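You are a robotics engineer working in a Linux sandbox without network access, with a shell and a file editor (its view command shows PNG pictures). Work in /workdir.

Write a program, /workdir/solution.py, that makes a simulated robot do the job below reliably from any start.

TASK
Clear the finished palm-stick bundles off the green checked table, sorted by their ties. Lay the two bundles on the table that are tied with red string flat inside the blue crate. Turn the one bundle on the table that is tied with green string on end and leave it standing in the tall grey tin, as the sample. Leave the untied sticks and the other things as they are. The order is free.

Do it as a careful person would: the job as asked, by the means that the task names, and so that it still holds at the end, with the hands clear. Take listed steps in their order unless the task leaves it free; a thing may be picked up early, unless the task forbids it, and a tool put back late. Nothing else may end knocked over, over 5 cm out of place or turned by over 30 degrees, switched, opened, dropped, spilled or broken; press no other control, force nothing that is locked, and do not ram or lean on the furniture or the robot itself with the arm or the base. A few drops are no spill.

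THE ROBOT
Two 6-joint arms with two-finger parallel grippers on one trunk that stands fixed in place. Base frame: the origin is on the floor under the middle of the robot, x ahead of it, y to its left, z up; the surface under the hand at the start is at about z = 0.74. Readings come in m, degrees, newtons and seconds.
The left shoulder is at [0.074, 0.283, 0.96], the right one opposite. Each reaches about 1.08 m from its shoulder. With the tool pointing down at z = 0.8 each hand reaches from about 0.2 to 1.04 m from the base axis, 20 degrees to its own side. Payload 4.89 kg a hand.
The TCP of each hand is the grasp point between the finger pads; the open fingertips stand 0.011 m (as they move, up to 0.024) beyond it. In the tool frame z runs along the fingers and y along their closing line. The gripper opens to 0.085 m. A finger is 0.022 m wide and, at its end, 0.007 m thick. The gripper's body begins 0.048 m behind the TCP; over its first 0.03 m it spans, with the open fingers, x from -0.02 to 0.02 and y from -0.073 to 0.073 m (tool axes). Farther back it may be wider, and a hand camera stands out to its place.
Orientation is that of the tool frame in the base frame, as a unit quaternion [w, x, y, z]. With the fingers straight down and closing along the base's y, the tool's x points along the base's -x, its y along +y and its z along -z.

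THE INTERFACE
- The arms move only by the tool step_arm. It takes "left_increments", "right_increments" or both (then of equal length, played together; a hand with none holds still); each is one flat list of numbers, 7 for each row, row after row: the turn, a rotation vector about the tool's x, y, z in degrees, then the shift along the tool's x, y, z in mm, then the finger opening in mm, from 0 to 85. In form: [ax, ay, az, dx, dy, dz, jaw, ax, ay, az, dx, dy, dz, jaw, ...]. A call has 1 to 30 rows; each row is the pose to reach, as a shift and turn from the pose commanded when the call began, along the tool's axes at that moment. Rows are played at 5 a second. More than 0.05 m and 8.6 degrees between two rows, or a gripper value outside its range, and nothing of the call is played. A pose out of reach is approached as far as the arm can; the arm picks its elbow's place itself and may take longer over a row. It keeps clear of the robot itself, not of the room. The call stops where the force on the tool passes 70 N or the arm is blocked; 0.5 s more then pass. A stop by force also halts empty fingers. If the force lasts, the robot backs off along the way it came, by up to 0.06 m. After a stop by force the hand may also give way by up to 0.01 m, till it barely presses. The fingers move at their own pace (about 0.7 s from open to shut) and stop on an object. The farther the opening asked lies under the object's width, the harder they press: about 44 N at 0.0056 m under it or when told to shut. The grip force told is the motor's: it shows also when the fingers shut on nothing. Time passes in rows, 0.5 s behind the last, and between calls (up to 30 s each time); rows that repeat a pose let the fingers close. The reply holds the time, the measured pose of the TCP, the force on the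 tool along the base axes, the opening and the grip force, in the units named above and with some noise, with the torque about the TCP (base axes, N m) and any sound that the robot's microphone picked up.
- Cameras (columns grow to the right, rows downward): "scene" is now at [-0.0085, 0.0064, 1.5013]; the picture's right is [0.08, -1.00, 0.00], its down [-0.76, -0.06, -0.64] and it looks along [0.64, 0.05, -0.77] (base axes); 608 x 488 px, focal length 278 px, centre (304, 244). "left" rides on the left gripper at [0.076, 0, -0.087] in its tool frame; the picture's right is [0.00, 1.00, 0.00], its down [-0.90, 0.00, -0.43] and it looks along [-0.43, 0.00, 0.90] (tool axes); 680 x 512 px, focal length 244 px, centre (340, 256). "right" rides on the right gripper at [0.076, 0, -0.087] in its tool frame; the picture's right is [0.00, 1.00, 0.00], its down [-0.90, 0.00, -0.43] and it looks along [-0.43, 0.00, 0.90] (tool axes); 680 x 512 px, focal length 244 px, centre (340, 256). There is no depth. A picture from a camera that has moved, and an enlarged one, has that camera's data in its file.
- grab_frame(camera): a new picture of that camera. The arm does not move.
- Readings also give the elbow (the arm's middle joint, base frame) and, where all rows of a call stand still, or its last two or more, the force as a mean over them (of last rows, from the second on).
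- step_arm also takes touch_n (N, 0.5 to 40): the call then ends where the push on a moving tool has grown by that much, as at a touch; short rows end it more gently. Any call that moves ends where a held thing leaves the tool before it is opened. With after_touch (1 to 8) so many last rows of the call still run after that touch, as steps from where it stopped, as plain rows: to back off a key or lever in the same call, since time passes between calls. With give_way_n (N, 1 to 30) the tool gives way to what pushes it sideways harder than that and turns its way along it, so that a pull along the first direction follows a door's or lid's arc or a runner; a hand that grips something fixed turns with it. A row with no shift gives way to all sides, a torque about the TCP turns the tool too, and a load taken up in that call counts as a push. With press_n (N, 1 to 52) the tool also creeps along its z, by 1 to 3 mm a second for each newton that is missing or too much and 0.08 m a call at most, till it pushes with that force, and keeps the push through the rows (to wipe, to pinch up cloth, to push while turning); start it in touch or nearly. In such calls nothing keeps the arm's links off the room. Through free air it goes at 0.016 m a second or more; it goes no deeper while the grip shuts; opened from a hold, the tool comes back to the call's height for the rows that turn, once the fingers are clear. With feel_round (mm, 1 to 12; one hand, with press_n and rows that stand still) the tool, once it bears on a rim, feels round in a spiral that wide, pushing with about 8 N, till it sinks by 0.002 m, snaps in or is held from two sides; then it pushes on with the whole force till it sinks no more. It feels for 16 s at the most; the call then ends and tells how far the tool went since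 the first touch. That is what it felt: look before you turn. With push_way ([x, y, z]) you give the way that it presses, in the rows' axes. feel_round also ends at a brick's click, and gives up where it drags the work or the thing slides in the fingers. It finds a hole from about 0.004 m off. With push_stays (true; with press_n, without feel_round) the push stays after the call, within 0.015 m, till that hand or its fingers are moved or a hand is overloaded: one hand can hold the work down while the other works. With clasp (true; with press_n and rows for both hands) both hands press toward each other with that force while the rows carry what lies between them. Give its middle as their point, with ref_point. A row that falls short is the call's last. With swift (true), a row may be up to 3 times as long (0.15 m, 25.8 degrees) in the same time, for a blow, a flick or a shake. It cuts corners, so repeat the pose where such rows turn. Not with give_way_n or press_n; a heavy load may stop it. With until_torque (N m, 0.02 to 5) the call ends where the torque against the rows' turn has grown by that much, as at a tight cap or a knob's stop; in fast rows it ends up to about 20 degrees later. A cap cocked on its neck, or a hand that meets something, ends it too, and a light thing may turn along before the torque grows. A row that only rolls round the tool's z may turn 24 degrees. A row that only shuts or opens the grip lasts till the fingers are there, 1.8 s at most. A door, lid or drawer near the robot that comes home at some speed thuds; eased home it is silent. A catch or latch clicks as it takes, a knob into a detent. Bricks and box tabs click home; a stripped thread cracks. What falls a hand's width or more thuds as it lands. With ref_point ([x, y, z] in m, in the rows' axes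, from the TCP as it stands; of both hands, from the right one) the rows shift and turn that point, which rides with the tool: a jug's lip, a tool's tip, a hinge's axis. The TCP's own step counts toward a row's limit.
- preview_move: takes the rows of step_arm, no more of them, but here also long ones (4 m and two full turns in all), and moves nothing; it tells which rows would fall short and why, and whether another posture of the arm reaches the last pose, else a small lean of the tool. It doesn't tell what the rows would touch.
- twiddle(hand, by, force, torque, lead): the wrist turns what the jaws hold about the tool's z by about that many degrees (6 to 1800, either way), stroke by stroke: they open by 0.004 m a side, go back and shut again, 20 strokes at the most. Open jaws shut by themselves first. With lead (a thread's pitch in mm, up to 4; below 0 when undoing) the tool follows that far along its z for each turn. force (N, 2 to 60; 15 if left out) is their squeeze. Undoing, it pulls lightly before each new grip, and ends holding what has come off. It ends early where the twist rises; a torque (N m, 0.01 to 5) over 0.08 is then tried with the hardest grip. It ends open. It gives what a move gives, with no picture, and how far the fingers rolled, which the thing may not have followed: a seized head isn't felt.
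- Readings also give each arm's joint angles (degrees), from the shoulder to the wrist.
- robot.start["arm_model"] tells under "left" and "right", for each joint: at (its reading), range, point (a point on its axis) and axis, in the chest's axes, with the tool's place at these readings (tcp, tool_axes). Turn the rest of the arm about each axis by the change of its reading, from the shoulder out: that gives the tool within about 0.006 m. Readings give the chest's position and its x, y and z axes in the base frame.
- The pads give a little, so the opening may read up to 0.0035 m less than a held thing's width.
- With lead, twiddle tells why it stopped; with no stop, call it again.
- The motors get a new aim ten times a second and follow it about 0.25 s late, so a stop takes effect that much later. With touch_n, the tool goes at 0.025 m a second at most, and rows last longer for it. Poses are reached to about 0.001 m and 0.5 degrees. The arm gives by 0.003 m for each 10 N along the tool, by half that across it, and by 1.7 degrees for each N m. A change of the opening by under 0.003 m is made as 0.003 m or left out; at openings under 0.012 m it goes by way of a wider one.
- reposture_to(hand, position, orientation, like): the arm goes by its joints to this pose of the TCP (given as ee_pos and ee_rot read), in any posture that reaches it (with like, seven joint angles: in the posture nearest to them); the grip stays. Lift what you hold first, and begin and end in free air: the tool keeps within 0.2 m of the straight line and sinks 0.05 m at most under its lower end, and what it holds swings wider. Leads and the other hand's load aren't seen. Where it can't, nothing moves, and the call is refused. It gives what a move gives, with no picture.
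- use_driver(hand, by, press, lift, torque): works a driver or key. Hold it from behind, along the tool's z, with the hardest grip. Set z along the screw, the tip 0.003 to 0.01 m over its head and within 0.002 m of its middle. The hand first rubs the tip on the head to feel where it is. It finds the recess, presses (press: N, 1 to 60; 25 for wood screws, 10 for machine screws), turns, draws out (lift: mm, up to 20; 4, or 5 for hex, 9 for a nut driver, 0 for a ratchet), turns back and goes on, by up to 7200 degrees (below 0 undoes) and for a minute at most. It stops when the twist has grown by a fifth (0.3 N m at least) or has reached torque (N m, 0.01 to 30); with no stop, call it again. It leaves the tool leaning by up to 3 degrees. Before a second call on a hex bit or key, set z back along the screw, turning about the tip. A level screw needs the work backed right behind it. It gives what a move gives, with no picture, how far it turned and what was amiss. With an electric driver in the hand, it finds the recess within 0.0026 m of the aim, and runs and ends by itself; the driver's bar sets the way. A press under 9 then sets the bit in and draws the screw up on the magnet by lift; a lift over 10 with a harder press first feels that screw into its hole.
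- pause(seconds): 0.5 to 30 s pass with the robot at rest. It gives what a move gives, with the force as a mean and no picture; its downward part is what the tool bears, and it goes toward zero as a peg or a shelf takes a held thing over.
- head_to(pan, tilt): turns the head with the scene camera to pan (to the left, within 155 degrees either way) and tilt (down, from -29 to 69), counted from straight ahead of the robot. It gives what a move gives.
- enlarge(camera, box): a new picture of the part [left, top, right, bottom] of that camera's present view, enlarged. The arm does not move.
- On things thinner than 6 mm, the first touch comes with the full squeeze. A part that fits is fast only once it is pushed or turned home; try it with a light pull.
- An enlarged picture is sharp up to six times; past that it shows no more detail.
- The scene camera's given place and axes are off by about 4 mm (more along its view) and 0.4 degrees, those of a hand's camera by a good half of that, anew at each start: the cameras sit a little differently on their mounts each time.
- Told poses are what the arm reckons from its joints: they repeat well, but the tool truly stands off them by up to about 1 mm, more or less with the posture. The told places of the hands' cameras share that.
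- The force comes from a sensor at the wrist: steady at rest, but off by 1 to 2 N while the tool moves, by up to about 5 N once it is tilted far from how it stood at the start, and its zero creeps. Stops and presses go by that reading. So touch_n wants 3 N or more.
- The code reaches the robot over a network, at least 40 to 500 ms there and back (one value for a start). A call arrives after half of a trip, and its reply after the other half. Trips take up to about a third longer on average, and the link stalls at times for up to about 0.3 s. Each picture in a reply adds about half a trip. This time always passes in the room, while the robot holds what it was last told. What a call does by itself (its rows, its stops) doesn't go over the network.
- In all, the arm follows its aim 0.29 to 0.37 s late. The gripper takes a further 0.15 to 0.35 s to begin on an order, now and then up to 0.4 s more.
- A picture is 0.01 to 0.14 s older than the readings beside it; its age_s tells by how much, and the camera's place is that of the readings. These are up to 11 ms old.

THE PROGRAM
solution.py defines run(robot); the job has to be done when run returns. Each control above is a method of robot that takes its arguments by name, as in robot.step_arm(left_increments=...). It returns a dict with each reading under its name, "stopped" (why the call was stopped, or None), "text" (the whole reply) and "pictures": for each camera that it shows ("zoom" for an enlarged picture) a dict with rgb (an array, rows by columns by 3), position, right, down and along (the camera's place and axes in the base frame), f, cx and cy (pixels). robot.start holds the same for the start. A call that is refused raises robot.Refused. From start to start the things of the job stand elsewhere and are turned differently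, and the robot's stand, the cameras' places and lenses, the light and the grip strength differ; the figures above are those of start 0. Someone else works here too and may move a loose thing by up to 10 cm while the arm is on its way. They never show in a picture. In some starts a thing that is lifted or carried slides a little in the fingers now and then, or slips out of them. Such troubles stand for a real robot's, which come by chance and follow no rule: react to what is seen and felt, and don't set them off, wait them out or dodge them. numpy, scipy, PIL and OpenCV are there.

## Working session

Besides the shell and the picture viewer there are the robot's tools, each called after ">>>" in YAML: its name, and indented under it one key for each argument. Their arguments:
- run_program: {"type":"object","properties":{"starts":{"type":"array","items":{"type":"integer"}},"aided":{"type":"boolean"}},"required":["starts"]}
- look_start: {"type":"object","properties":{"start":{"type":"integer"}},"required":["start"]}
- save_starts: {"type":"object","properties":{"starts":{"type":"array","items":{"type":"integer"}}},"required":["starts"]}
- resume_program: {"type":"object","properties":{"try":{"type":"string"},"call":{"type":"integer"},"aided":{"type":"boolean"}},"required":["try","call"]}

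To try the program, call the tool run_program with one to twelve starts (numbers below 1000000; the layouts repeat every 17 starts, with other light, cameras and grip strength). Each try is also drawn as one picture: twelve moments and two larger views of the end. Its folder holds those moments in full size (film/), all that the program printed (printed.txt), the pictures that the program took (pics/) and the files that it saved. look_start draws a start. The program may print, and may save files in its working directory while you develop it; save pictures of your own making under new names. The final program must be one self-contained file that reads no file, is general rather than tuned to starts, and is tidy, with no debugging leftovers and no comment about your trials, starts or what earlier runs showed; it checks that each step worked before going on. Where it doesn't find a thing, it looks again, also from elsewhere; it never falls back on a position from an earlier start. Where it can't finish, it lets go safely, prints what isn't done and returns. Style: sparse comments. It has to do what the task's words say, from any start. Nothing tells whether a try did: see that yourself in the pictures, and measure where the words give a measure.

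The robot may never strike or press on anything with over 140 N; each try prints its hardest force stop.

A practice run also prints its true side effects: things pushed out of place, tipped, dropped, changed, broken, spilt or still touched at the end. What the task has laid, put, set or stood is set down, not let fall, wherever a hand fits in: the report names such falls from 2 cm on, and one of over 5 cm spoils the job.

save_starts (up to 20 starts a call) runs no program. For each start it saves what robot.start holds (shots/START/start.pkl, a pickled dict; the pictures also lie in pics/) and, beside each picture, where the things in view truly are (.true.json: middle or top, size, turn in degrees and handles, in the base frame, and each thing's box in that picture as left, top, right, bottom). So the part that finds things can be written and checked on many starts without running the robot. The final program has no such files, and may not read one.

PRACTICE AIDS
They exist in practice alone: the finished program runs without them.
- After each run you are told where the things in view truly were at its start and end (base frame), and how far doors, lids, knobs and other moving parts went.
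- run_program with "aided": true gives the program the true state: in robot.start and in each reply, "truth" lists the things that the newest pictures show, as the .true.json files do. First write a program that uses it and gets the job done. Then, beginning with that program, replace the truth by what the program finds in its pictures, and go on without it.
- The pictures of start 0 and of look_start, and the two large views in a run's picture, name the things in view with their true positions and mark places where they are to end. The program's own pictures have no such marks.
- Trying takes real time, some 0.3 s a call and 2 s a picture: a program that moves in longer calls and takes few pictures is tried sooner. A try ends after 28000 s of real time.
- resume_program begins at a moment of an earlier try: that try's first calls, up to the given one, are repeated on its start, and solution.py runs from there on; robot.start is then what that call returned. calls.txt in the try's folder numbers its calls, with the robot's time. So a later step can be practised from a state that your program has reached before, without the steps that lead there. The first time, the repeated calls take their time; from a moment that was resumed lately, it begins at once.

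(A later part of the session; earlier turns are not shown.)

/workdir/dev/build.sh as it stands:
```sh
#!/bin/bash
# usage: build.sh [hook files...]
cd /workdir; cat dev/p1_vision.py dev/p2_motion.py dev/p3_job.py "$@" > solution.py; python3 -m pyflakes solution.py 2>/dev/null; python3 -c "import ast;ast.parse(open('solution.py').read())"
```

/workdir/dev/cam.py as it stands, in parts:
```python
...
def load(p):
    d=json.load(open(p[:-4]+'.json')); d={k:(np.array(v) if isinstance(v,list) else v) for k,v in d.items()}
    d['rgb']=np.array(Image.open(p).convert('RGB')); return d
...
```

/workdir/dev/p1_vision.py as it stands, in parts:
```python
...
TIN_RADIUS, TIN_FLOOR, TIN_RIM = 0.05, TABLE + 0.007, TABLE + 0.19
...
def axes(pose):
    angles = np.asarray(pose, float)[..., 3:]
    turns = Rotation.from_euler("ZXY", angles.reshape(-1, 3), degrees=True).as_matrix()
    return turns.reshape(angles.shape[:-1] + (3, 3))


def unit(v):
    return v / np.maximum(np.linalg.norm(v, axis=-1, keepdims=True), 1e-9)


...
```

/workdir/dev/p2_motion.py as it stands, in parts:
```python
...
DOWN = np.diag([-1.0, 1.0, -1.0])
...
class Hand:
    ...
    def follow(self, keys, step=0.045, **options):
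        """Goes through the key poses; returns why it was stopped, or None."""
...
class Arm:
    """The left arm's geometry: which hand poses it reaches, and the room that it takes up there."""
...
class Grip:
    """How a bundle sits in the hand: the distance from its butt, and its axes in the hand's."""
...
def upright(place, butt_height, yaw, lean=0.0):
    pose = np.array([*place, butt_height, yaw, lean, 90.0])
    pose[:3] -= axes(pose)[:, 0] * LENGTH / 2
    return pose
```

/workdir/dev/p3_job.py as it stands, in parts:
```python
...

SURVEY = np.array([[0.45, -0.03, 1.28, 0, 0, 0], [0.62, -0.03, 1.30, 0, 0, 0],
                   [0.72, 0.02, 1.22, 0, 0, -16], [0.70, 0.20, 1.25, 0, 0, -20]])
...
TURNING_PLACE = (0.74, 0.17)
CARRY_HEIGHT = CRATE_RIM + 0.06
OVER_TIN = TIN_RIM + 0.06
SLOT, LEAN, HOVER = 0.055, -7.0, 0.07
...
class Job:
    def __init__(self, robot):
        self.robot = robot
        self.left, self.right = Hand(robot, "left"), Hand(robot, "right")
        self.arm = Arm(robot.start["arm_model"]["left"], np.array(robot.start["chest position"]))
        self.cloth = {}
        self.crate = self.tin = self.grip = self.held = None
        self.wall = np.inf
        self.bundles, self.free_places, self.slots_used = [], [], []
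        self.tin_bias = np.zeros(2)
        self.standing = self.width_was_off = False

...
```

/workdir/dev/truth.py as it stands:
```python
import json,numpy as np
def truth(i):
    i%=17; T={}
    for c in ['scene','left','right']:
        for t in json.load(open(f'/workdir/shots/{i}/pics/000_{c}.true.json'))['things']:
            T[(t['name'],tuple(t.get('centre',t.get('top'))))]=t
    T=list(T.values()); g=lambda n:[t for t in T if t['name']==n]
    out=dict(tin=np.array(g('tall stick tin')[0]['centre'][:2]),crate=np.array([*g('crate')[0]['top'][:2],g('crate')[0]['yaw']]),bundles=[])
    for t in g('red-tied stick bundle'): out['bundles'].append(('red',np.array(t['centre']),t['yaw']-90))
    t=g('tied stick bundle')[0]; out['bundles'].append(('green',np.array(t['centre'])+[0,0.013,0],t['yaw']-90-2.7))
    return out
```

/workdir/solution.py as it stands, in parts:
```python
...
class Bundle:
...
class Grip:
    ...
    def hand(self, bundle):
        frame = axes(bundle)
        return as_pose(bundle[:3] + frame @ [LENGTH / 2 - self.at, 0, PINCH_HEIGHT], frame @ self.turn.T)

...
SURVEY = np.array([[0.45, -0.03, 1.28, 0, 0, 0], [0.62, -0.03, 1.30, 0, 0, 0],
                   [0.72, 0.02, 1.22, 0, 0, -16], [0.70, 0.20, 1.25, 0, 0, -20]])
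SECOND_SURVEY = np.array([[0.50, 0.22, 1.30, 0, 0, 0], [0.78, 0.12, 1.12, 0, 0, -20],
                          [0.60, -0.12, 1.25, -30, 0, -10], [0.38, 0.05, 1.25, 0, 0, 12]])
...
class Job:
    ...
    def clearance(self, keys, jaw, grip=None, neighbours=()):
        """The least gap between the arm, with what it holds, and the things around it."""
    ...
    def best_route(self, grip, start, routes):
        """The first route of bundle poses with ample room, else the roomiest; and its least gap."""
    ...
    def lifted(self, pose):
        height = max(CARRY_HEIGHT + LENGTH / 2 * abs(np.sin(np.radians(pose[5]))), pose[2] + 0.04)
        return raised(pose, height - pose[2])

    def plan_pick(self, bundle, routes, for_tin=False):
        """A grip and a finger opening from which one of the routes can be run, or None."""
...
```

```bash
cd /workdir && cat dev/plan_test.py && cat > /tmp/t.py <<'E'
import sys,pickle,numpy as np
sys.path.insert(0,'/workdir')
from solution import *
class R: pass
r=R(); r.start=pickle.load(open('/workdir/shots/0/start.pkl','rb'))
j=Job(r)
for p in list(SURVEY)+list(SECOND_SURVEY)+[np.array(q,float) for q in ([0.60,-0.03,1.27,0,0,0],[0.60,-0.03,1.27,0,0,-5],[0.62,-0.03,1.28,0,0,-6],[0.58,-0.03,1.28,0,0,0])]:
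    print(p,j.clearance([p,p],0.085))
E
python3 /tmp/t.py
```

```text
import sys,pickle,time; sys.path.insert(0,'dev'); sys.path.insert(0,'.')
from solution import *
from truth import truth
import solution; solution._log=lambda *a:None
class R: start=pickle.load(open('shots/0/start.pkl','rb')); t=n=pics=0
for i in range(17):
    T=truth(i); j=Job(R); j.tin=T['tin']; j.crate=np.array([*T['crate'][:2],0.]); 
    j.bundles=[Bundle(c,np.array([*p,y+(2.7 if c=='green' else 0),0,0])) for c,p,y in T['bundles']]
    j.wall=0.545 if min(b.pose[1] for b in j.bundles)<0.06 else 0.595
    s=f'{i} '+str([round(float(j.clearance([p,p],.085)),2) for p in np.vstack([SURVEY,SECOND_SURVEY])] if i<1 else '')
    for b,sl in zip(sorted(j.bundles,key=lambda b:(b.colour!='red',b.pose[1])),([-.055],[.055],None)):
        t0=time.time()
        routes=(lambda st:j.crate_routes(st,sl)) if sl else j.tin_routes
        p=j.plan_pick(b,routes,not sl)
        if p:
            g=j.best_route(p[0],j.lifted(b.pose),routes)
            s+=f' | at {p[0].at:.3f} {as_pose([0,0,0],p[0].turn)[[3,5]].round()} jaw {p[1]} gap {j.clearance([p[0].hand(j.lifted(b.pose)),p[0].hand(b.pose)],p[1]):.3f} {g[0]:.3f} n{len(g[1])} yaw {g[1][-1][3]:.0f} {time.time()-t0:.1f}s'
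        else: s+=' | NONE'
        j.bundles.remove(b)
    print(s)
[ 0.45 -0.03  1.28  0.    0.    0.  ] 0.5626972229428491
[ 0.62 -0.03  1.3   0.    0.    0.  ] -1.0
[  0.72   0.02   1.22   0.     0.   -16.  ] 0.5123997740188801
[  0.7    0.2    1.25   0.     0.   -20.  ] 0.5407597271156233
[0.5  0.22 1.3  0.   0.   0.  ] 0.5799481373633799
[  0.78   0.12   1.12   0.     0.   -20.  ] 0.41075972711562336
[  0.6   -0.12   1.25 -30.     0.   -10.  ] 0.48935552197458265
[ 0.38  0.05  1.25  0.    0.   12.  ] 0.5485795940476974
[ 0.6  -0.03  1.27  0.    0.    0.  ] 0.48631506435359584
[ 0.6  -0.03  1.27  0.    0.   -5.  ] 0.5132882444444153
[ 0.62 -0.03  1.28  0.    0.   -6.  ] 0.492907723671143
[ 0.58 -0.03  1.28  0.    0.    0.  ] 0.5000272493514855
```

```bash
cd /workdir && python3 - <<'E'
s=open('dev/p3_job.py').read()
s=s.replace("[0.62, -0.03, 1.30, 0, 0, 0]","[0.60, -0.03, 1.27, 0, 0, -3]")
s=s.replace("self.crate = self.tin = self.grip = self.held = None","self.crate = self.tin = self.grip = self.held = self.watcher = None")
open('dev/p3_job.py','w').write(s)
E
dev/build.sh dev/hook_log.py; echo ok
```

```text
ok
```

>>> run_program:
  starts: [0]
  aided: true

```text
start 0: the program crashed; ended at 170 s after 66 calls; force stops 0; side effects: bundle is still touched; picture: runs/008_start0/film.png
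truly, at the start (base frame, m): red-tied stick bundle middle [0.856, 0.23, 0.758], turned 90.0 degrees; crate top [0.43, 0.01, 0.752], turned 90.0 degrees; red-tied stick bundle middle [0.856, 0.36, 0.758], turned 90.0 degrees; tied stick bundle middle [0.874, 0.075, 0.759], turned 99.0 degrees; tall stick tin middle [0.937, 0.486, 0.835], turned -107.0 degrees; bundle crate middle [0.43, 0.01, 0.8], turned 90.0 degrees
truly, at the end (base frame, m): red-tied stick bundle middle [0.373, 0.016, 0.77], turned 180.0 degrees; crate top [0.43, 0.01, 0.752], turned 90.0 degrees; red-tied stick bundle middle [0.482, 0.022, 0.77], turned -180.0 degrees; tied stick bundle middle [0.726, 0.176, 1.235], turned -33.0 degrees; tall stick tin middle [0.937, 0.486, 0.835], turned -107.0 degrees; raffia tail middle [0.724, 0.171, 1.022]; raffia tail middle [0.744, 0.141, 1.017]; raffia tail middle [0.746, 0.138, 1.016]
Setback: the left hand fell short of its aim
Traceback (most recent call last):
  File "solution.py", line 880, in work
    if not self.move_next():
           ~~~~~~~~~~~~~~^^
  File "solution.py", line 858, in move_next
    self.stand_in_tin()
    ~~~~~~~~~~~~~~~~~^^
  File "solution.py", line 796, in stand_in_tin
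    yaw = self.seat_in_tin()
  File "solution.py", line 779, in seat_in_tin
    self.carry(route[:-1])
    ~~~~~~~~~~^^^^^^^^^^^^
  File "solution.py", line 710, in carry
    self.left.go(*[self.grip.hand(pose) for pose in poses], step=step)
    ~~~~~~~~~~~~^^^^^^^^^^^^^^^^^^^^^^^^^^^^^^^^^^^^^^^^^^^^^^^^^^^^^^
  File "solution.py", line 389, in go
    raise Setback(f"the {self.side} hand fell short of its aim")
<run_path>.Setback: the left hand fell short of its aim

During handling of the above exception, another exception occurred:

Traceback (most recent call last):
  File "solution.py", line 943, in run
    _run(_Spy(robot))
    ~~~~^^^^^^^^^^^^^
  File "solution.py", line 891, in run
    job.work()
    ~~~~~~~~^^
  File "solution.py", line 885, in work
    self.recover()
    ~~~~~~~~~~~~^^
  File "solution.py", line 919, in g
    r=f(self,*a,**k); _log(f'[{self.robot.t:.0f}s c{self.robot.n} p{self.robot.pics} cpu{_time.process_time()-t0:.1f}]',name,after(self,a,r)); return r
  File "solution.py", line 825, in recover
    self.carry([raised(pose, max(OVER_TIN + LENGTH / 2 - pose[2], 0)), upright(TURNING_PLACE, OVER_TIN, pose[3]),
    ~~~~~~~~~~^^^^^^^^^^^^^^^^^^^^^^^^^^^^^^^^^^^^^^^^^^^^^^^^^^^^^^^^^^^^^^^^^^^^^^^^^^^^^^^^^^^^^^^^^^^^^^^^^^^
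  File "solution.py", line 710, in carry
    self.left.go(*[self.grip.hand(pose) for pose in poses], step=step)
    ~~~~~~~~~~~~^^^^^^^^^^^^^^^^^^^^^^^^^^^^^^^^^^^^^^^^^^^^^^^^^^^^^^
  File "solution.py", line 389, in go
    raise Setback(f"the {self.side} hand fell short of its aim")
<run_path>.Setback: the left hand fell short of its aim
```

```bash
cd /workdir && cat runs/008_start0/log.txt; ls runs/008_start0 runs/008_start0/pics | head -70; tail -15 runs/008_start0/calls.txt | cut -c1-400
```

```text
[21s c11 p5 cpu4.0] survey crate [0.428 0.014 0.253] tin [0.935 0.493] wall 0.600 standing False red[0.853 0.364 0.758][0.4 0. ]1.35 red[0.855 0.235 0.758][-0.1  0. ]1.12 green[0.875 0.095 0.758][9.1 0. ]1.24
[21s c11 p5 cpu0.0] plan_pick red at 0.247 turn [ 0.  0. 15.] jaw 0.085
[41s c17 p6 cpu0.1] pick opening 0.052 expected 0.0523
[46s c19 p7 cpu0.0] regard_grip at 0.243 turn [ 0.  0. 15.] est [ 0.374  0.008  0.917 90.471 -0.145 -0.194] true [([0.374, 0.01, 0.916], 180.0, 1)]
[46s c20 p8 cpu0.1] crate_has_moved False [0.428 0.014 0.253] seen (array([0.425, 0.014, 0.996]), 0.53)
[56s c22 p8 cpu0.0] lower 0.0003 z 0.7993 op 0.0515
[59s c23 p8 cpu0.0] lower 0.0129 z 0.7799 op 0.0515
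[78s c33 p12 cpu4.1] survey crate [0.427 0.015 0.312] tin [0.935 0.493] wall 0.600 standing False red[0.853 0.364 0.758][0.4 0. ]1.34 red[0.374 0.024 0.77 ][90.9  0. ]1.15 green[0.875 0.095 0.758][9.1 0. ]1.24
[78s c33 p12 cpu0.0] plan_pick red at 0.247 turn [ 0.  0. 15.] jaw 0.085
[99s c39 p13 cpu0.1] pick opening 0.0525 expected 0.0523
[104s c41 p14 cpu0.0] regard_grip at 0.239 turn [ 0.  0. 15.] est [ 0.483  0.005  0.92  90.321 -0.044 -0.435] true [([0.483, 0.013, 0.918], -180.0, 0)]
[104s c42 p15 cpu0.1] crate_has_moved False [0.427 0.015 0.312] seen (array([0.424, 0.014, 0.256]), 0.55)
[114s c44 p15 cpu0.0] lower 0.0000 z 0.7990 op 0.0515
[116s c45 p15 cpu0.0] lower 0.0133 z 0.7803 op 0.0515
[136s c55 p19 cpu4.6] survey crate [0.427 0.014 0.267] tin [0.935 0.493] wall 0.600 standing False red[0.478 0.027 0.77 ][90.4  0. ]1.31 red[0.373 0.024 0.77 ][91.  0.]1.17 green[0.875 0.095 0.758][9.2 0. ]1.24
[136s c55 p19 cpu0.0] plan_pick green at 0.255 turn [ 0.  0. 22.] jaw 0.085
[157s c62 p21 cpu0.1] pick opening 0.0527 expected 0.0533
   SETBACK the left hand fell short of its aim
   SETBACK the left hand fell short of its aim
runs/008_start0:
calls.txt
film
film.png
log.txt
pics
printed.txt
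solution.py

runs/008_start0/pics:
000_left.json
000_left.png
000_right.json
000_right.png
000_scene.json
000_scene.png
004_right.json
004_right.png
006_zoom.json
006_zoom.png
009_zoom.json
009_zoom.png
011_zoom.json
011_zoom.png
014_zoom.json
014_zoom.png
017_left.json
017_left.png
026_left.json
026_left.png
027_scene.json
027_scene.png
037_zoom.json
037_zoom.png
039_zoom.json
039_zoom.png
042_zoom.json
042_zoom.png
044_zoom.json
044_zoom.png
047_left.json
047_left.png
056_left.json
056_left.png
057_scene.json
057_scene.png
066_zoom.json
066_zoom.png
069_zoom.json
069_zoom.png
071_zoom.json
071_zoom.png
073_zoom.json
073_zoom.png
074_zoom.json
074_zoom.png
077_left.json
077_left.png
52 132.4 s step_arm
53 132.7 s enlarge
54 135.5 s step_arm
55 135.8 s enlarge
56 140.6 s enlarge
57 145.6 s step_arm
58 145.9 s grab_frame
59 147.6 s step_arm
60 151.2 s step_arm
61 154.0 s step_arm
62 157.1 s step_arm
63 163.7 s step_arm
64 166.7 s step_arm
65 168.6 s pause
66 170.2 s step_arm
```

View /workdir/runs/008_start0/film.png

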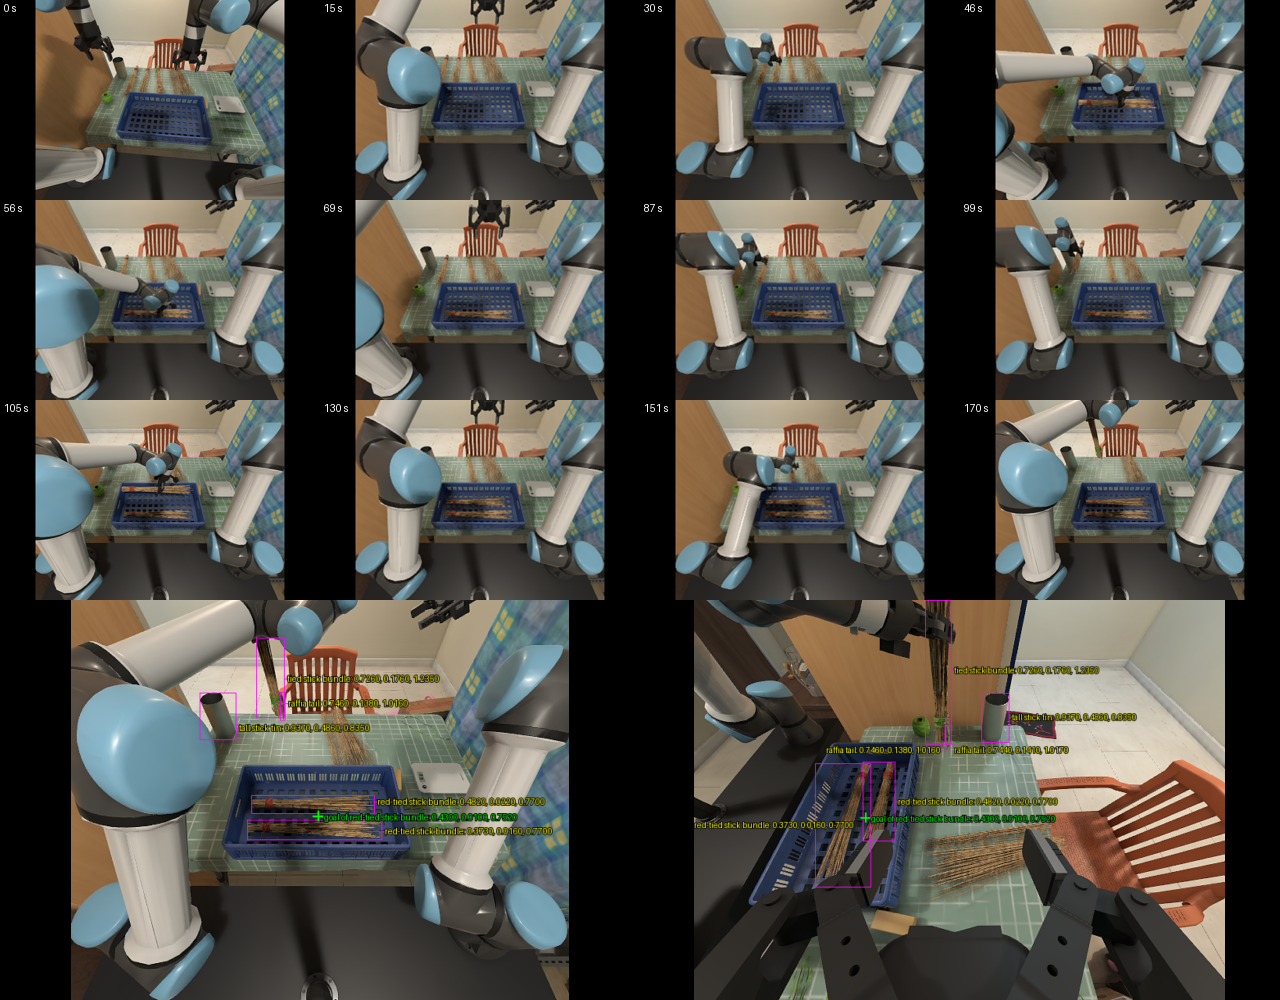

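```bash
cd /workdir && cat dev/proto2.py | sed -n 60,111p; cat > /tmp/t.py <<'E'
import sys,pickle,numpy as np
sys.path.insert(0,'/workdir')
from solution import *
class R: pass
r=R(); r.start=pickle.load(open('/workdir/shots/0/start.pkl','rb'))
j=Job(r)
j.tin=np.array([0.935,0.493]); j.crate=np.array([.427,.014,.267]); j.wall=.6
b=Bundle('green',np.array([.875,.095,.758,9.2,0,0])); j.bundles=[b]
g,jaw=j.plan_pick(b,j.tin_routes,True)
gap,route=j.best_route(g,j.lifted(b.pose),j.tin_routes)
print(gap)
for p in [j.lifted(b.pose)]+route: print(p,g.hand(p))
E
cd /tmp && python3 /tmp/t.py
```

```text
    robot.head_to(pan=12,tilt=48)
    L.move([0.7,0.2,1.3],D); look('survey')
    def grasp(k,al,off):
        for i in range(3):
            t=W[k]; th=t['yaw']-90; th=(th+90)%180-90; b=Rb(th,0)[:,0]
            g=t['c']+b*off; g[2]=0.767
            if k.startswith('tied'): g[1]+=0.008; th-=2.5
            Rg=Rb(th,0)@G(al)
            L.move(g+[-0.03,0,0.11],Rg,jaw=85); look('pre')
            if np.linalg.norm(W[k]['c']-t['c'])<0.004: break
        L.move(g,Rg,step=0.025); look('at')
        L.move(jaw=0,hold=2); held[0]=k
        L.move(g+[-0.0,0,0.04],step=0.015); look('lift')
        L.move(g+[-0.015,0,0.14],step=0.03); look('high')
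        return g,th
    def lost():
        if L.r['left_opening']<0.02 or L.r['stopped']:
            robot.pause(seconds=1.5); held[0]=None; look('LOST'); look('LOST','right'); look('LOST','scene'); return True
    for k,dx,off in zip(sorted(['red0','red1'],key=lambda k:W[k]['c'][1]),(-0.055,0.055),(0.0,-0.02)):
        al=5 if dx<0 else -8; g,th=grasp(k,al,off)
        if lost(): return
        crate=W['crate']['c']
        c=np.array([crate[0]+dx,crate[1]-off,0.92])
        L.move(c,Rb(-90,0)@G(al)); look('over')
        if lost(): return
        crate=W['crate']['c']
        c=np.array([crate[0]+dx,crate[1]-off,0.92])
        L.move(c,Rb(-90,0)@G(al))
        L.move(c+[0,0,-0.12]); look('low')
        if lost(): return
        L.move(c+[0,0,-0.16],touch_n=4)
        L.move(jaw=75,hold=2); held[0]=None; L.move(c+[0,0,0.15]); look('laid')
    g,th=grasp('tied stick bundle',22,0.0)
    if lost(): return
    L.move([0.8,0.2,0.95],Rb(-45,0)@G(22))
    if lost(): return
    L.move([0.8,0.2,1.0],Rb(-110,40)@G(22))
    if lost(): return
    L.move([0.8,0.25,1.05],Rb(-135,90)@G(22)); look('up'); look('up','right')
    if lost(): return
    tin=W['tall stick tin']['c']
    L.move([0.8,0.25,1.23])
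    if lost(): return
    L.move([tin[0],tin[1],1.23]); look('overtin'); look('overtin','right')
    if lost(): return
    tin=W['tall stick tin']['c']
    L.move([tin[0],tin[1],1.23])
    L.move([tin[0],tin[1],1.02],step=0.02); look('in')
    if lost(): return
    L.move([tin[0],tin[1],0.95],touch_n=4); log('down',L.p)
    L.move(jaw=85,hold=3); held[0]=None
    L.move(L.p-L.R[:,2]*0.12); look('end','right')Traceback (most recent call last):
  File "/tmp/t.py", line 9, in <module>
    g,jaw=j.plan_pick(b,j.tin_routes,True)
          ~~~~~~~~~~~^^^^^^^^^^^^^^^^^^^^^
  File "/workdir/solution.py", line 919, in g
    r=f(self,*a,**k); _log(f'[{self.robot.t:.0f}s c{self.robot.n} p{self.robot.pics} cpu{_time.process_time()-t0:.1f}]',name,after(self,a,r)); return r
                               ^^^^^^^^^^^^
AttributeError: 'R' object has no attribute 't'
```

```bash
cd /workdir && cat > dev/build.sh <<'E'
#!/bin/bash
# usage: build.sh [hook files...]
cd /workdir; cat dev/p1_vision.py dev/p2_motion.py dev/p3_job.py > dev/core.py; cat dev/core.py "$@" > solution.py; python3 -m pyflakes solution.py 2>/dev/null; python3 -c "import ast;ast.parse(open('solution.py').read())"
E
dev/build.sh dev/hook_log.py; sed -i 's#from solution import#sys.path.insert(0,"/workdir/dev")\nfrom core import#' /tmp/t.py; cd /tmp; python3 /tmp/t.py
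cd /workdir; cat > dev/hook_res1.py <<'E'

def run(robot):
    np.set_printoptions(precision=3, suppress=True, linewidth=200)
    L=Hand(robot,'left'); L.jaw=0
    g=Grip(0.255,axes([0,0,0,0,0,22]),0.0527)
    tin=np.array([0.935,0.493]); yaw=-128
    keys=[np.array([*TURNING_PLACE, CARRY_HEIGHT + 0.04, -50, 0, 10]), upright(TURNING_PLACE, OVER_TIN, yaw),upright(tin, OVER_TIN, yaw)]
    for k in keys:
        h=g.hand(k); s=L.follow([h]); print(h,L.pose,s,L.reading['left_joint angles']); print(L.reading['text'][:400])
E
dev/build.sh dev/hook_res1.py
```

```text
0.05136215035549273
[0.875 0.095 0.92  9.2   0.    0.   ] [  0.86167366   0.0928416    0.929        9.2          0.
 -22.        ]
[  0.74   0.17   0.96 -50.     0.    10.  ] [  0.73245877   0.17898729   0.97120752 -50.           0.
 -12.        ]
[   0.74      0.17      1.2315 -128.        0.       90.    ] [   0.73445905    0.1629079     1.245      -128.            0.
   68.        ]
[   0.935     0.493     1.2315 -128.        0.       90.    ] [   0.92945905    0.4859079     1.245      -128.            0.
   68.        ]
[   0.9581923     0.47488019    0.9866999  -128.           -7.
   90.        ] [   0.95394781    0.46677519    1.00009927 -128.           -7.
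   68.        ]
```

>>> resume_program:
  try: "runs/008_start0"
  call: 62

```text
start 0: the program ran to its end; ended at 168 s after 3 calls; force stops 0; side effects: bundle is still touched; picture: runs/009_start0/film.png
truly, at the start (base frame, m): red-tied stick bundle middle [0.856, 0.23, 0.758], turned 90.0 degrees; crate top [0.43, 0.01, 0.752], turned 90.0 degrees; red-tied stick bundle middle [0.856, 0.36, 0.758], turned 90.0 degrees; tied stick bundle middle [0.874, 0.075, 0.759], turned 99.0 degrees; tall stick tin middle [0.937, 0.486, 0.835], turned -107.0 degrees; bundle crate middle [0.43, 0.01, 0.8], turned 90.0 degrees
truly, at the end (base frame, m): red-tied stick bundle middle [0.373, 0.016, 0.77], turned 180.0 degrees; crate top [0.43, 0.01, 0.752], turned 90.0 degrees; red-tied stick bundle middle [0.482, 0.022, 0.77], turned -180.0 degrees; tied stick bundle middle [0.727, 0.179, 1.216], turned -33.0 degrees; tall stick tin middle [0.937, 0.486, 0.835], turned -107.0 degrees; raffia tail middle [0.743, 0.141, 0.999]; raffia tail middle [0.746, 0.138, 0.999]
[  0.732   0.179   0.971 -50.      0.    -12.   ] [  0.732   0.18    0.971 -49.836  -0.035 -11.915] None [6.0, 27.2, 0.0, 84.5, 120.3, 81.7, -43.2]
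t: 161.1
left_ee_pos: [0.7318, 0.1797, 0.9712]
left_ee_rot: [0.094, 0.419, 0.902, -0.044]
left_ft_force: [-0.5, 0.9, -1.3]
left_wrist_torque: [-0.1, -0.09, 0.0]
left_opening: 0.0527
left_gripper_force: 42.7
left_joint angles: [6.0, 27.2, 0.0, 84.5, 120.3, 81.7, -43.2]
left_elbow: [0.2529, 0.3931, 1.338]
right_ee_pos: [0.7799, -0.2798, 1.2697]
right_ee_rot: [-0.344, 0.618, 0.619, 0.342]
right_ft_fo
[   0.734    0.163    1.245 -128.       0.      68.   ] [   0.734    0.164    1.228 -123.382    0.092   62.927] None [27.2, 28.6, 0.0, 63.8, 104.5, 152.3, -103.5]
t: 166.7
left_ee_pos: [0.7335, 0.1641, 1.2278]
left_ee_rot: [-0.247, 0.751, 0.405, 0.46]
left_ft_force: [0.6, -1.8, -4.7]
left_wrist_torque: [0.41, -0.13, 0.16]
left_opening: 0.0527
left_gripper_force: 43.0
left_joint angles: [27.2, 28.6, 0.0, 63.8, 104.5, 152.3, -103.5]
left_elbow: [0.2369, 0.321, 1.3331]
left hand out of reach, approached as far as the arm can: row 23 (row 23: the arm would meet
[   0.929    0.486    1.245 -128.       0.      68.   ] [   0.735    0.166    1.228 -123.382    0.092   62.927] None [27.0, 28.6, 0.0, 63.9, 104.8, 152.3, -103.9]
t: 168.2
left_ee_pos: [0.735, 0.1659, 1.2279]
left_ee_rot: [-0.247, 0.751, 0.405, 0.46]
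left_ft_force: [0.6, -2.2, -5.0]
left_wrist_torque: [0.46, -0.17, 0.2]
left_opening: 0.0527
left_gripper_force: 42.6
left_joint angles: [27.0, 28.6, 0.0, 63.9, 104.8, 152.3, -103.9]
left_elbow: [0.2381, 0.3211, 1.3328]
left hand out of reach, approached as far as the arm can: row 2 (row 2: the arm would meet th
```

```bash
cd /workdir && cat > dev/hook_res1.py <<'E'

def run(robot):
    np.set_printoptions(precision=3, suppress=True, linewidth=200)
    L=Hand(robot,'left'); L.jaw=0
    g=Grip(0.255,axes([0,0,0,0,0,22]),0.0527)
    arm=Arm(robot.start["arm_model"]["left"], np.array(robot.start["chest position"])) if 'arm_model' in robot.start else None
    def preview(poses):
        start=L.pose; tool = axes(start) @ DOWN
        turns = Rotation.from_matrix(tool.T @ axes(poses) @ DOWN).as_rotvec(degrees=True)
        rows = np.column_stack([turns, (poses[:, :3] - start[:3]) @ tool * 1000, np.full(len(poses), 0)])
        return robot.preview_move(left_increments=rows.ravel().tolist())
    f=open('log.txt','w')
    for place in ((0.74,0.17),(0.8,0.25),(0.76,0.25),(0.7,0.28)):
      for yaw in (-118,-128,-138,-148,-158):
        keys=[L.pose,g.hand(np.array([*place, CARRY_HEIGHT + 0.04, -50, 0, 10])), g.hand(upright(place, OVER_TIN, yaw))]
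        poses=np.vstack([np.linspace(keys[0],keys[1],5)[1:],np.linspace(keys[1],keys[2],26)[1:]])
        r=preview(poses)
        print(place,yaw,r['text'][:300],file=f)
    print(list(r.keys()),file=f)
E
dev/build.sh dev/hook_res1.py
```

```text
(no output)
```

>>> resume_program:
  try: "runs/008_start0"
  call: 62

```text
start 0: the program ran to its end; ended at 164 s after 20 calls; force stops 0; side effects: bundle is still touched; picture: runs/010_start0/film.png
truly, at the start (base frame, m): red-tied stick bundle middle [0.856, 0.23, 0.758], turned 90.0 degrees; crate top [0.43, 0.01, 0.752], turned 90.0 degrees; red-tied stick bundle middle [0.856, 0.36, 0.758], turned 90.0 degrees; tied stick bundle middle [0.874, 0.075, 0.759], turned 99.0 degrees; tall stick tin middle [0.937, 0.486, 0.835], turned -107.0 degrees; bundle crate middle [0.43, 0.01, 0.8], turned 90.0 degrees
truly, at the end (base frame, m): red-tied stick bundle middle [0.373, 0.016, 0.77], turned 180.0 degrees; crate top [0.43, 0.01, 0.752], turned 90.0 degrees; red-tied stick bundle middle [0.482, 0.022, 0.77], turned -180.0 degrees; tied stick bundle middle [0.874, 0.075, 0.922], turned 99.0 degrees; tall stick tin middle [0.937, 0.486, 0.835], turned -107.0 degrees; raffia tail middle [1.032, 0.135, 0.875]; raffia tail middle [1.049, 0.136, 0.891]; raffia tail middle [1.055, 0.104, 0.882]; palm stick middle [0.875, -0.037, 0.742], turned 98.0 degrees; palm stick middle [0.877, -0.045, 0.745], turned 99.0 degrees; palm stick middle [0.862, -0.045, 0.742], turned 98.0 degrees; palm stick middle [0.867, -0.053, 0.745], turned 100.0 degrees; palm stick middle [0.886, -0.048, 0.742], turned 98.0 degrees; palm stick middle [0.897, -0.054, 0.745], turned 99.0 degrees; palm stick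 middle [0.895, -0.052, 0.742], turned 98.0 degrees; palm stick middle [0.873, -0.065, 0.745], turned 100.0 degrees
```

```bash
cd /workdir && cat runs/010_start0/log.txt
```

```text
(0.74, 0.17) -118 every row is in reach
(0.74, 0.17) -128 left hand would fall short: row 28, 29 (row 28: the arm would meet the robot's body; short by 0.006 m and 2.0 degrees; no clear posture reaches the last pose from here; it does with the tool turned by [3.0, 4.0, 14.0] degrees about the base axes)
(0.74, 0.17) -138 every row is in reach
(0.74, 0.17) -148 every row is in reach
(0.74, 0.17) -158 every row is in reach
(0.8, 0.25) -118 left hand would fall short: row 28, 29 (row 28: the arm would meet the robot's body; short by 0.003 m and 1.0 degrees; no clear posture reaches the last pose from here; it does with the tool turned by [8.0, -8.0, -10.0] degrees about the base axes)
(0.8, 0.25) -128 left hand would fall short: row 29 (row 29: the arm would meet the robot's body; short by 0.007 m and 3.0 degrees; no clear posture reaches the last pose from here; it does with the tool turned by [12.0, -9.0, 0.0] degrees about the base axes)
(0.8, 0.25) -138 every row is in reach
(0.8, 0.25) -148 every row is in reach
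(0.8, 0.25) -158 every row is in reach
(0.76, 0.25) -118 left hand would fall short: row 29 (row 29: the arm would meet the robot's body; short by 0.014 m and 5.0 degrees; no clear posture reaches the last pose from here; it does with the tool turned by [11.0, -1.0, 10.0] degrees about the base axes)
(0.76, 0.25) -128 left hand would fall short: row 29 (row 29: the arm would meet the robot's body; short by 0.009 m and 4.0 degrees; no clear posture reaches the last pose from here; it does with the tool turned by [12.0, -9.0, 0.0] degrees about the base axes)
(0.76, 0.25) -138 every row is in reach
(0.76, 0.25) -148 every row is in reach
(0.76, 0.25) -158 every row is in reach
(0.7, 0.28) -118 left hand would fall short: row 28, 29 (row 28: the arm would meet the robot's body; short by 0.004 m and 2.0 degrees; no clear posture reaches the last pose from here; it does with the tool turned by [3.0, 5.0, 14.0] degrees about the base axes)
(0.7, 0.28) -128 left hand would fall short: row 29 (row 29: the arm would meet the robot's body; short by 0.008 m and 3.0 degrees; no clear posture reaches the last pose from here; it does with the tool turned by [12.0, -9.0, 0.0] degrees about the base axes)
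(0.7, 0.28) -138 every row is in reach
(0.7, 0.28) -148 every row is in reach
(0.7, 0.28) -158 every row is in reach
['stopped', 'text', 'every row is in reach', 'pictures']
```

```bash
cd /workdir && cat dev/kin.py && cat > /tmp/t.py <<'E'
import sys,pickle,numpy as np
sys.path.insert(0,'/workdir/dev')
from core import *
np.set_printoptions(precision=1, suppress=True, linewidth=200)
st=pickle.load(open('/workdir/shots/0/start.pkl','rb'))
arm=Arm(st["arm_model"]["left"], np.array(st["chest position"]))
def w2(poses):
    frame=axes(poses)@DOWN; pointing=frame[...,2]; wrist=poses[:,:3]-arm.tool*pointing
    offset=(wrist-arm.base)[:,:2]
    bearing=np.arctan2(offset[:,1],offset[:,0])+np.arcsin(np.minimum(arm.side/np.linalg.norm(offset,axis=1),1))
    ahead=np.column_stack([np.cos(bearing),np.sin(bearing),0*bearing]); hinge=np.cross([0,0,1.],ahead)
    link=unit(np.cross(pointing,hinge))
    return np.degrees(np.arccos(-(pointing*hinge).sum(1))), np.degrees(np.arctan2(link[:,2],(link*ahead).sum(1))), np.degrees(np.arccos(np.clip(-(link * frame[..., 0]).sum(1), -1, 1)))
g=Grip(0.255,axes([0,0,0,0,0,22]),0.0527)
print(w2(np.array([[0.734,0.164,1.228,-123.382,0.092,62.927]])))
for place in ((0.74,0.17),(0.8,0.25),(0.76,0.25),(0.7,0.28),(0.72,0.45),(0.85,0.45),(1.0,0.45)):
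  for yaw in (-108,-118,-128,-138,-148,-158):
    keys=[g.hand(np.array([*place, CARRY_HEIGHT + 0.04, -50, 0, 10])), g.hand(upright(place, OVER_TIN, yaw))]
    poses=np.linspace(keys[0],keys[1],26)[1:]
    a=w2(poses)
    print(place,yaw,a[0].max().round(),a[0][-3:],a[1][-3:],a[2][-1:], w2(g.hand(upright(place,TIN_FLOOR,yaw,LEAN))[None]))
E
python3 /tmp/t.py
```

```text
import numpy as np, pickle
from scipy.spatial.transform import Rotation as Rot
S=pickle.load(open('/workdir/shots/0/start.pkl','rb'))
def fk(side,q,full=False):
    m=S['arm_model'][side]; R=np.eye(3); t=np.zeros(3); pts=[];axs=[]
    for i in range(7):
        a=np.array(m['axis'][i]); p=np.array(m['point'][i])
        pts.append(R@p+t+[0,0,.96]); axs.append(R@a)
        if not a.any(): continue
        Ri=Rot.from_rotvec(a/np.linalg.norm(a)*np.radians(q[i]-m['at'][i])).as_matrix()
        t=t+R@(p-Ri@p); R=R@Ri
    P=R@np.array(m['tcp'])+t+[0,0,.96]; RR=R@np.array(m['tool_axes']).T
    return (P,RR,np.array(pts),np.array(axs)) if full else (P,RR)
def ik(side,p,R,q,it=40):
    q=np.array(q,float)
    for _ in range(it):
        P,RR,pts,axs=fk(side,q,True)
        e=np.r_[p-P,0.3*Rot.from_matrix(R@RR.T).as_rotvec()]
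        if np.linalg.norm(e)<2e-4: break
        J=np.vstack([np.cross(axs,P-pts).T,0.3*axs.T])
        dq=J.T@np.linalg.solve(J@J.T+1e-4*np.eye(6),e)
        q+=np.degrees(dq*min(1,0.2/abs(dq).max()))
    return q,np.linalg.norm(e)
(array([152.3]), array([12.]), array([103.4]))
(0.74, 0.17) -108 156.0 [148.9 152.4 156. ] [-23.  -23.1 -22.9] [65.2] (array([155.2]), array([-27.6]), array([67.6]))
(0.74, 0.17) -118 158.0 [151.3 154.7 158. ] [-8.2 -4.9 -0.2] [89.8] (array([158.]), array([-7.2]), array([89.8]))
(0.74, 0.17) -128 156.0 [151.2 153.8 155.8] [ 8.7 15.4 23.7] [115.7] (array([157.2]), array([16.5]), array([115.3]))
(0.74, 0.17) -138 150.0 [148.4 149.5 149.8] [24.8 32.9 41.8] [136.] (array([152.5]), array([36.2]), array([137.1]))
(0.74, 0.17) -148 143.0 [143.  142.5 141.1] [37.8 45.6 53.4] [149.9] (array([145.]), array([49.5]), array([152.6]))
(0.74, 0.17) -158 137.0 [135.6 133.5 130.6] [47.1 54.  60.5] [159.8] (array([135.6]), array([57.9]), array([163.4]))
(0.8, 0.25) -108 158.0 [151.  154.5 157.9] [-11.  -9.  -6.] [83.5] (array([157.6]), array([-12.6]), array([83.9]))
(0.8, 0.25) -118 157.0 [151.4 154.3 156.8] [ 5.7 11.2 18.3] [109.8] (array([157.7]), array([11.]), array([109.4]))
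(0.8, 0.25) -128 152.0 [149.1 150.7 151.6] [22.1 29.6 38.1] [131.7] (array([154.]), array([32.1]), array([132.5]))
(0.8, 0.25) -138 144.0 [144.2 144.2 143.5] [35.6 43.3 51. ] [146.9] (array([147.1]), array([46.9]), array([149.4]))
(0.8, 0.25) -148 138.0 [137.2 135.7 133.5] [45.6 52.4 58.9] [157.5] (array([138.1]), array([56.2]), array([161.1]))
(0.8, 0.25) -158 132.0 [128.6 125.7 122. ] [52.5 58.4 63.8] [165.3] (array([127.6]), array([62.]), array([169.6]))
(0.76, 0.25) -108 158.0 [150.8 154.3 157.7] [-12.8 -11.2  -8.7] [80.6] (array([157.4]), array([-15.]), array([81.3]))
(0.76, 0.25) -118 157.0 [151.5 154.5 157.1] [ 3.7  8.9 15.7] [107.] (array([157.9]), array([8.3]), array([106.5]))
(0.76, 0.25) -128 152.0 [149.5 151.2 152.3] [20.4 27.8 36.3] [129.7] (array([154.6]), array([30.]), array([130.2]))
(0.76, 0.25) -138 145.0 [144.8 145.  144.4] [34.3 42.1 49.9] [145.6] (array([147.9]), array([45.5]), array([147.8]))
(0.76, 0.25) -148 139.0 [138.  136.6 134.4] [44.7 51.7 58.4] [156.7] (array([139.1]), array([55.4]), array([160.]))
(0.76, 0.25) -158 133.0 [129.4 126.6 122.9] [52.  58.  63.5] [164.8] (array([128.6]), array([61.6]), array([168.9]))
(0.7, 0.28) -108 158.0 [150.9 154.4 157.8] [-11.8 -10.1  -7.5] [81.9] (array([157.5]), array([-13.9]), array([82.6]))
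(0.7, 0.28) -118 157.0 [151.5 154.4 156.9] [ 4.9 10.1 17. ] [108.4] (array([157.9]), array([9.4]), array([107.7]))
(0.7, 0.28) -128 152.0 [149.3 150.9 151.9] [21.5 28.9 37.3] [130.8] (array([154.3]), array([31.]), array([131.2]))
(0.7, 0.28) -138 144.0 [144.3 144.4 143.7] [35.3 43.  50.7] [146.6] (array([147.5]), array([46.2]), array([148.6]))
(0.7, 0.28) -148 138.0 [137.2 135.7 133.3] [45.6 52.5 59. ] [157.6] (array([138.3]), array([56.]), array([160.8]))
(0.7, 0.28) -158 132.0 [128.3 125.2 121.3] [52.7 58.6 64. ] [165.8] (array([127.5]), array([62.1]), array([169.7]))
(0.72, 0.45) -108 155.0 [150.4 152.8 154.9] [15.6 21.2 28. ] [120.5] (array([156.5]), array([20.9]), array([120.2]))
(0.72, 0.45) -118 148.0 [146.4 147.6 148.1] [30.6 37.4 44.8] [139.5] (array([151.2]), array([39.4]), array([140.7]))
(0.72, 0.45) -128 140.0 [140.1 139.7 138.8] [42.2 48.8 55.4] [152.5] (array([143.2]), array([51.7]), array([155.2]))
(0.72, 0.45) -138 133.0 [131.8 130.  127.5] [50.4 56.2 61.8] [161.9] (array([133.1]), array([59.4]), array([165.5]))
(0.72, 0.45) -148 128.0 [122.  118.8 114.9] [55.9 60.9 65.6] [169.2] (array([121.5]), array([64.1]), array([173.3]))
(0.72, 0.45) -158 123.0 [111.  106.4 101.1] [59.4 63.7 67.6] [175.5] (array([108.6]), array([66.9]), array([179.8]))
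(0.85, 0.45) -108 154.0 [150.2 152.5 154.4] [16.9 22.8 29.9] [122.5] (array([156.1]), array([23.2]), array([122.6]))
(0.85, 0.45) -118 148.0 [146.1 147.1 147.5] [31.5 38.4 45.7] [140.6] (array([150.5]), array([40.9]), array([142.4]))
(0.85, 0.45) -128 140.0 [139.7 139.4 138.4] [42.6 49.1 55.6] [152.9] (array([142.5]), array([52.4]), array([156.1]))
(0.85, 0.45) -138 133.0 [131.7 130.  127.7] [50.4 56.2 61.7] [161.8] (array([132.7]), array([59.6]), array([165.9]))
(0.85, 0.45) -148 128.0 [122.5 119.5 115.9] [55.7 60.7 65.4] [168.7] (array([121.6]), array([64.1]), array([173.3]))
(0.85, 0.45) -158 123.0 [112.3 108.  103.2] [59.1 63.4 67.4] [174.6] (array([109.6]), array([66.8]), array([179.4]))
(1.0, 0.45) -108 154.0 [150.  152.2 154. ] [18.  24.1 31.3] [124.] (array([155.8]), array([24.9]), array([124.6]))
(1.0, 0.45) -118 147.0 [145.8 146.7 147.1] [32.2 39.1 46.4] [141.4] (array([150.]), array([42.]), array([143.6]))
(1.0, 0.45) -128 140.0 [139.5 139.1 138.1] [42.9 49.4 55.9] [153.2] (array([141.9]), array([52.9]), array([156.8]))
(1.0, 0.45) -138 133.0 [131.7 130.1 127.8] [50.4 56.2 61.7] [161.7] (array([132.3]), array([59.8]), array([166.1]))
(1.0, 0.45) -148 128.0 [122.8 120.  116.6] [55.5 60.6 65.2] [168.3] (array([121.7]), array([64.1]), array([173.2]))
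(1.0, 0.45) -158 123.0 [113.2 109.2 104.7] [58.8 63.2 67.2] [173.9] (array([110.3]), array([66.7]), array([179.]))
```

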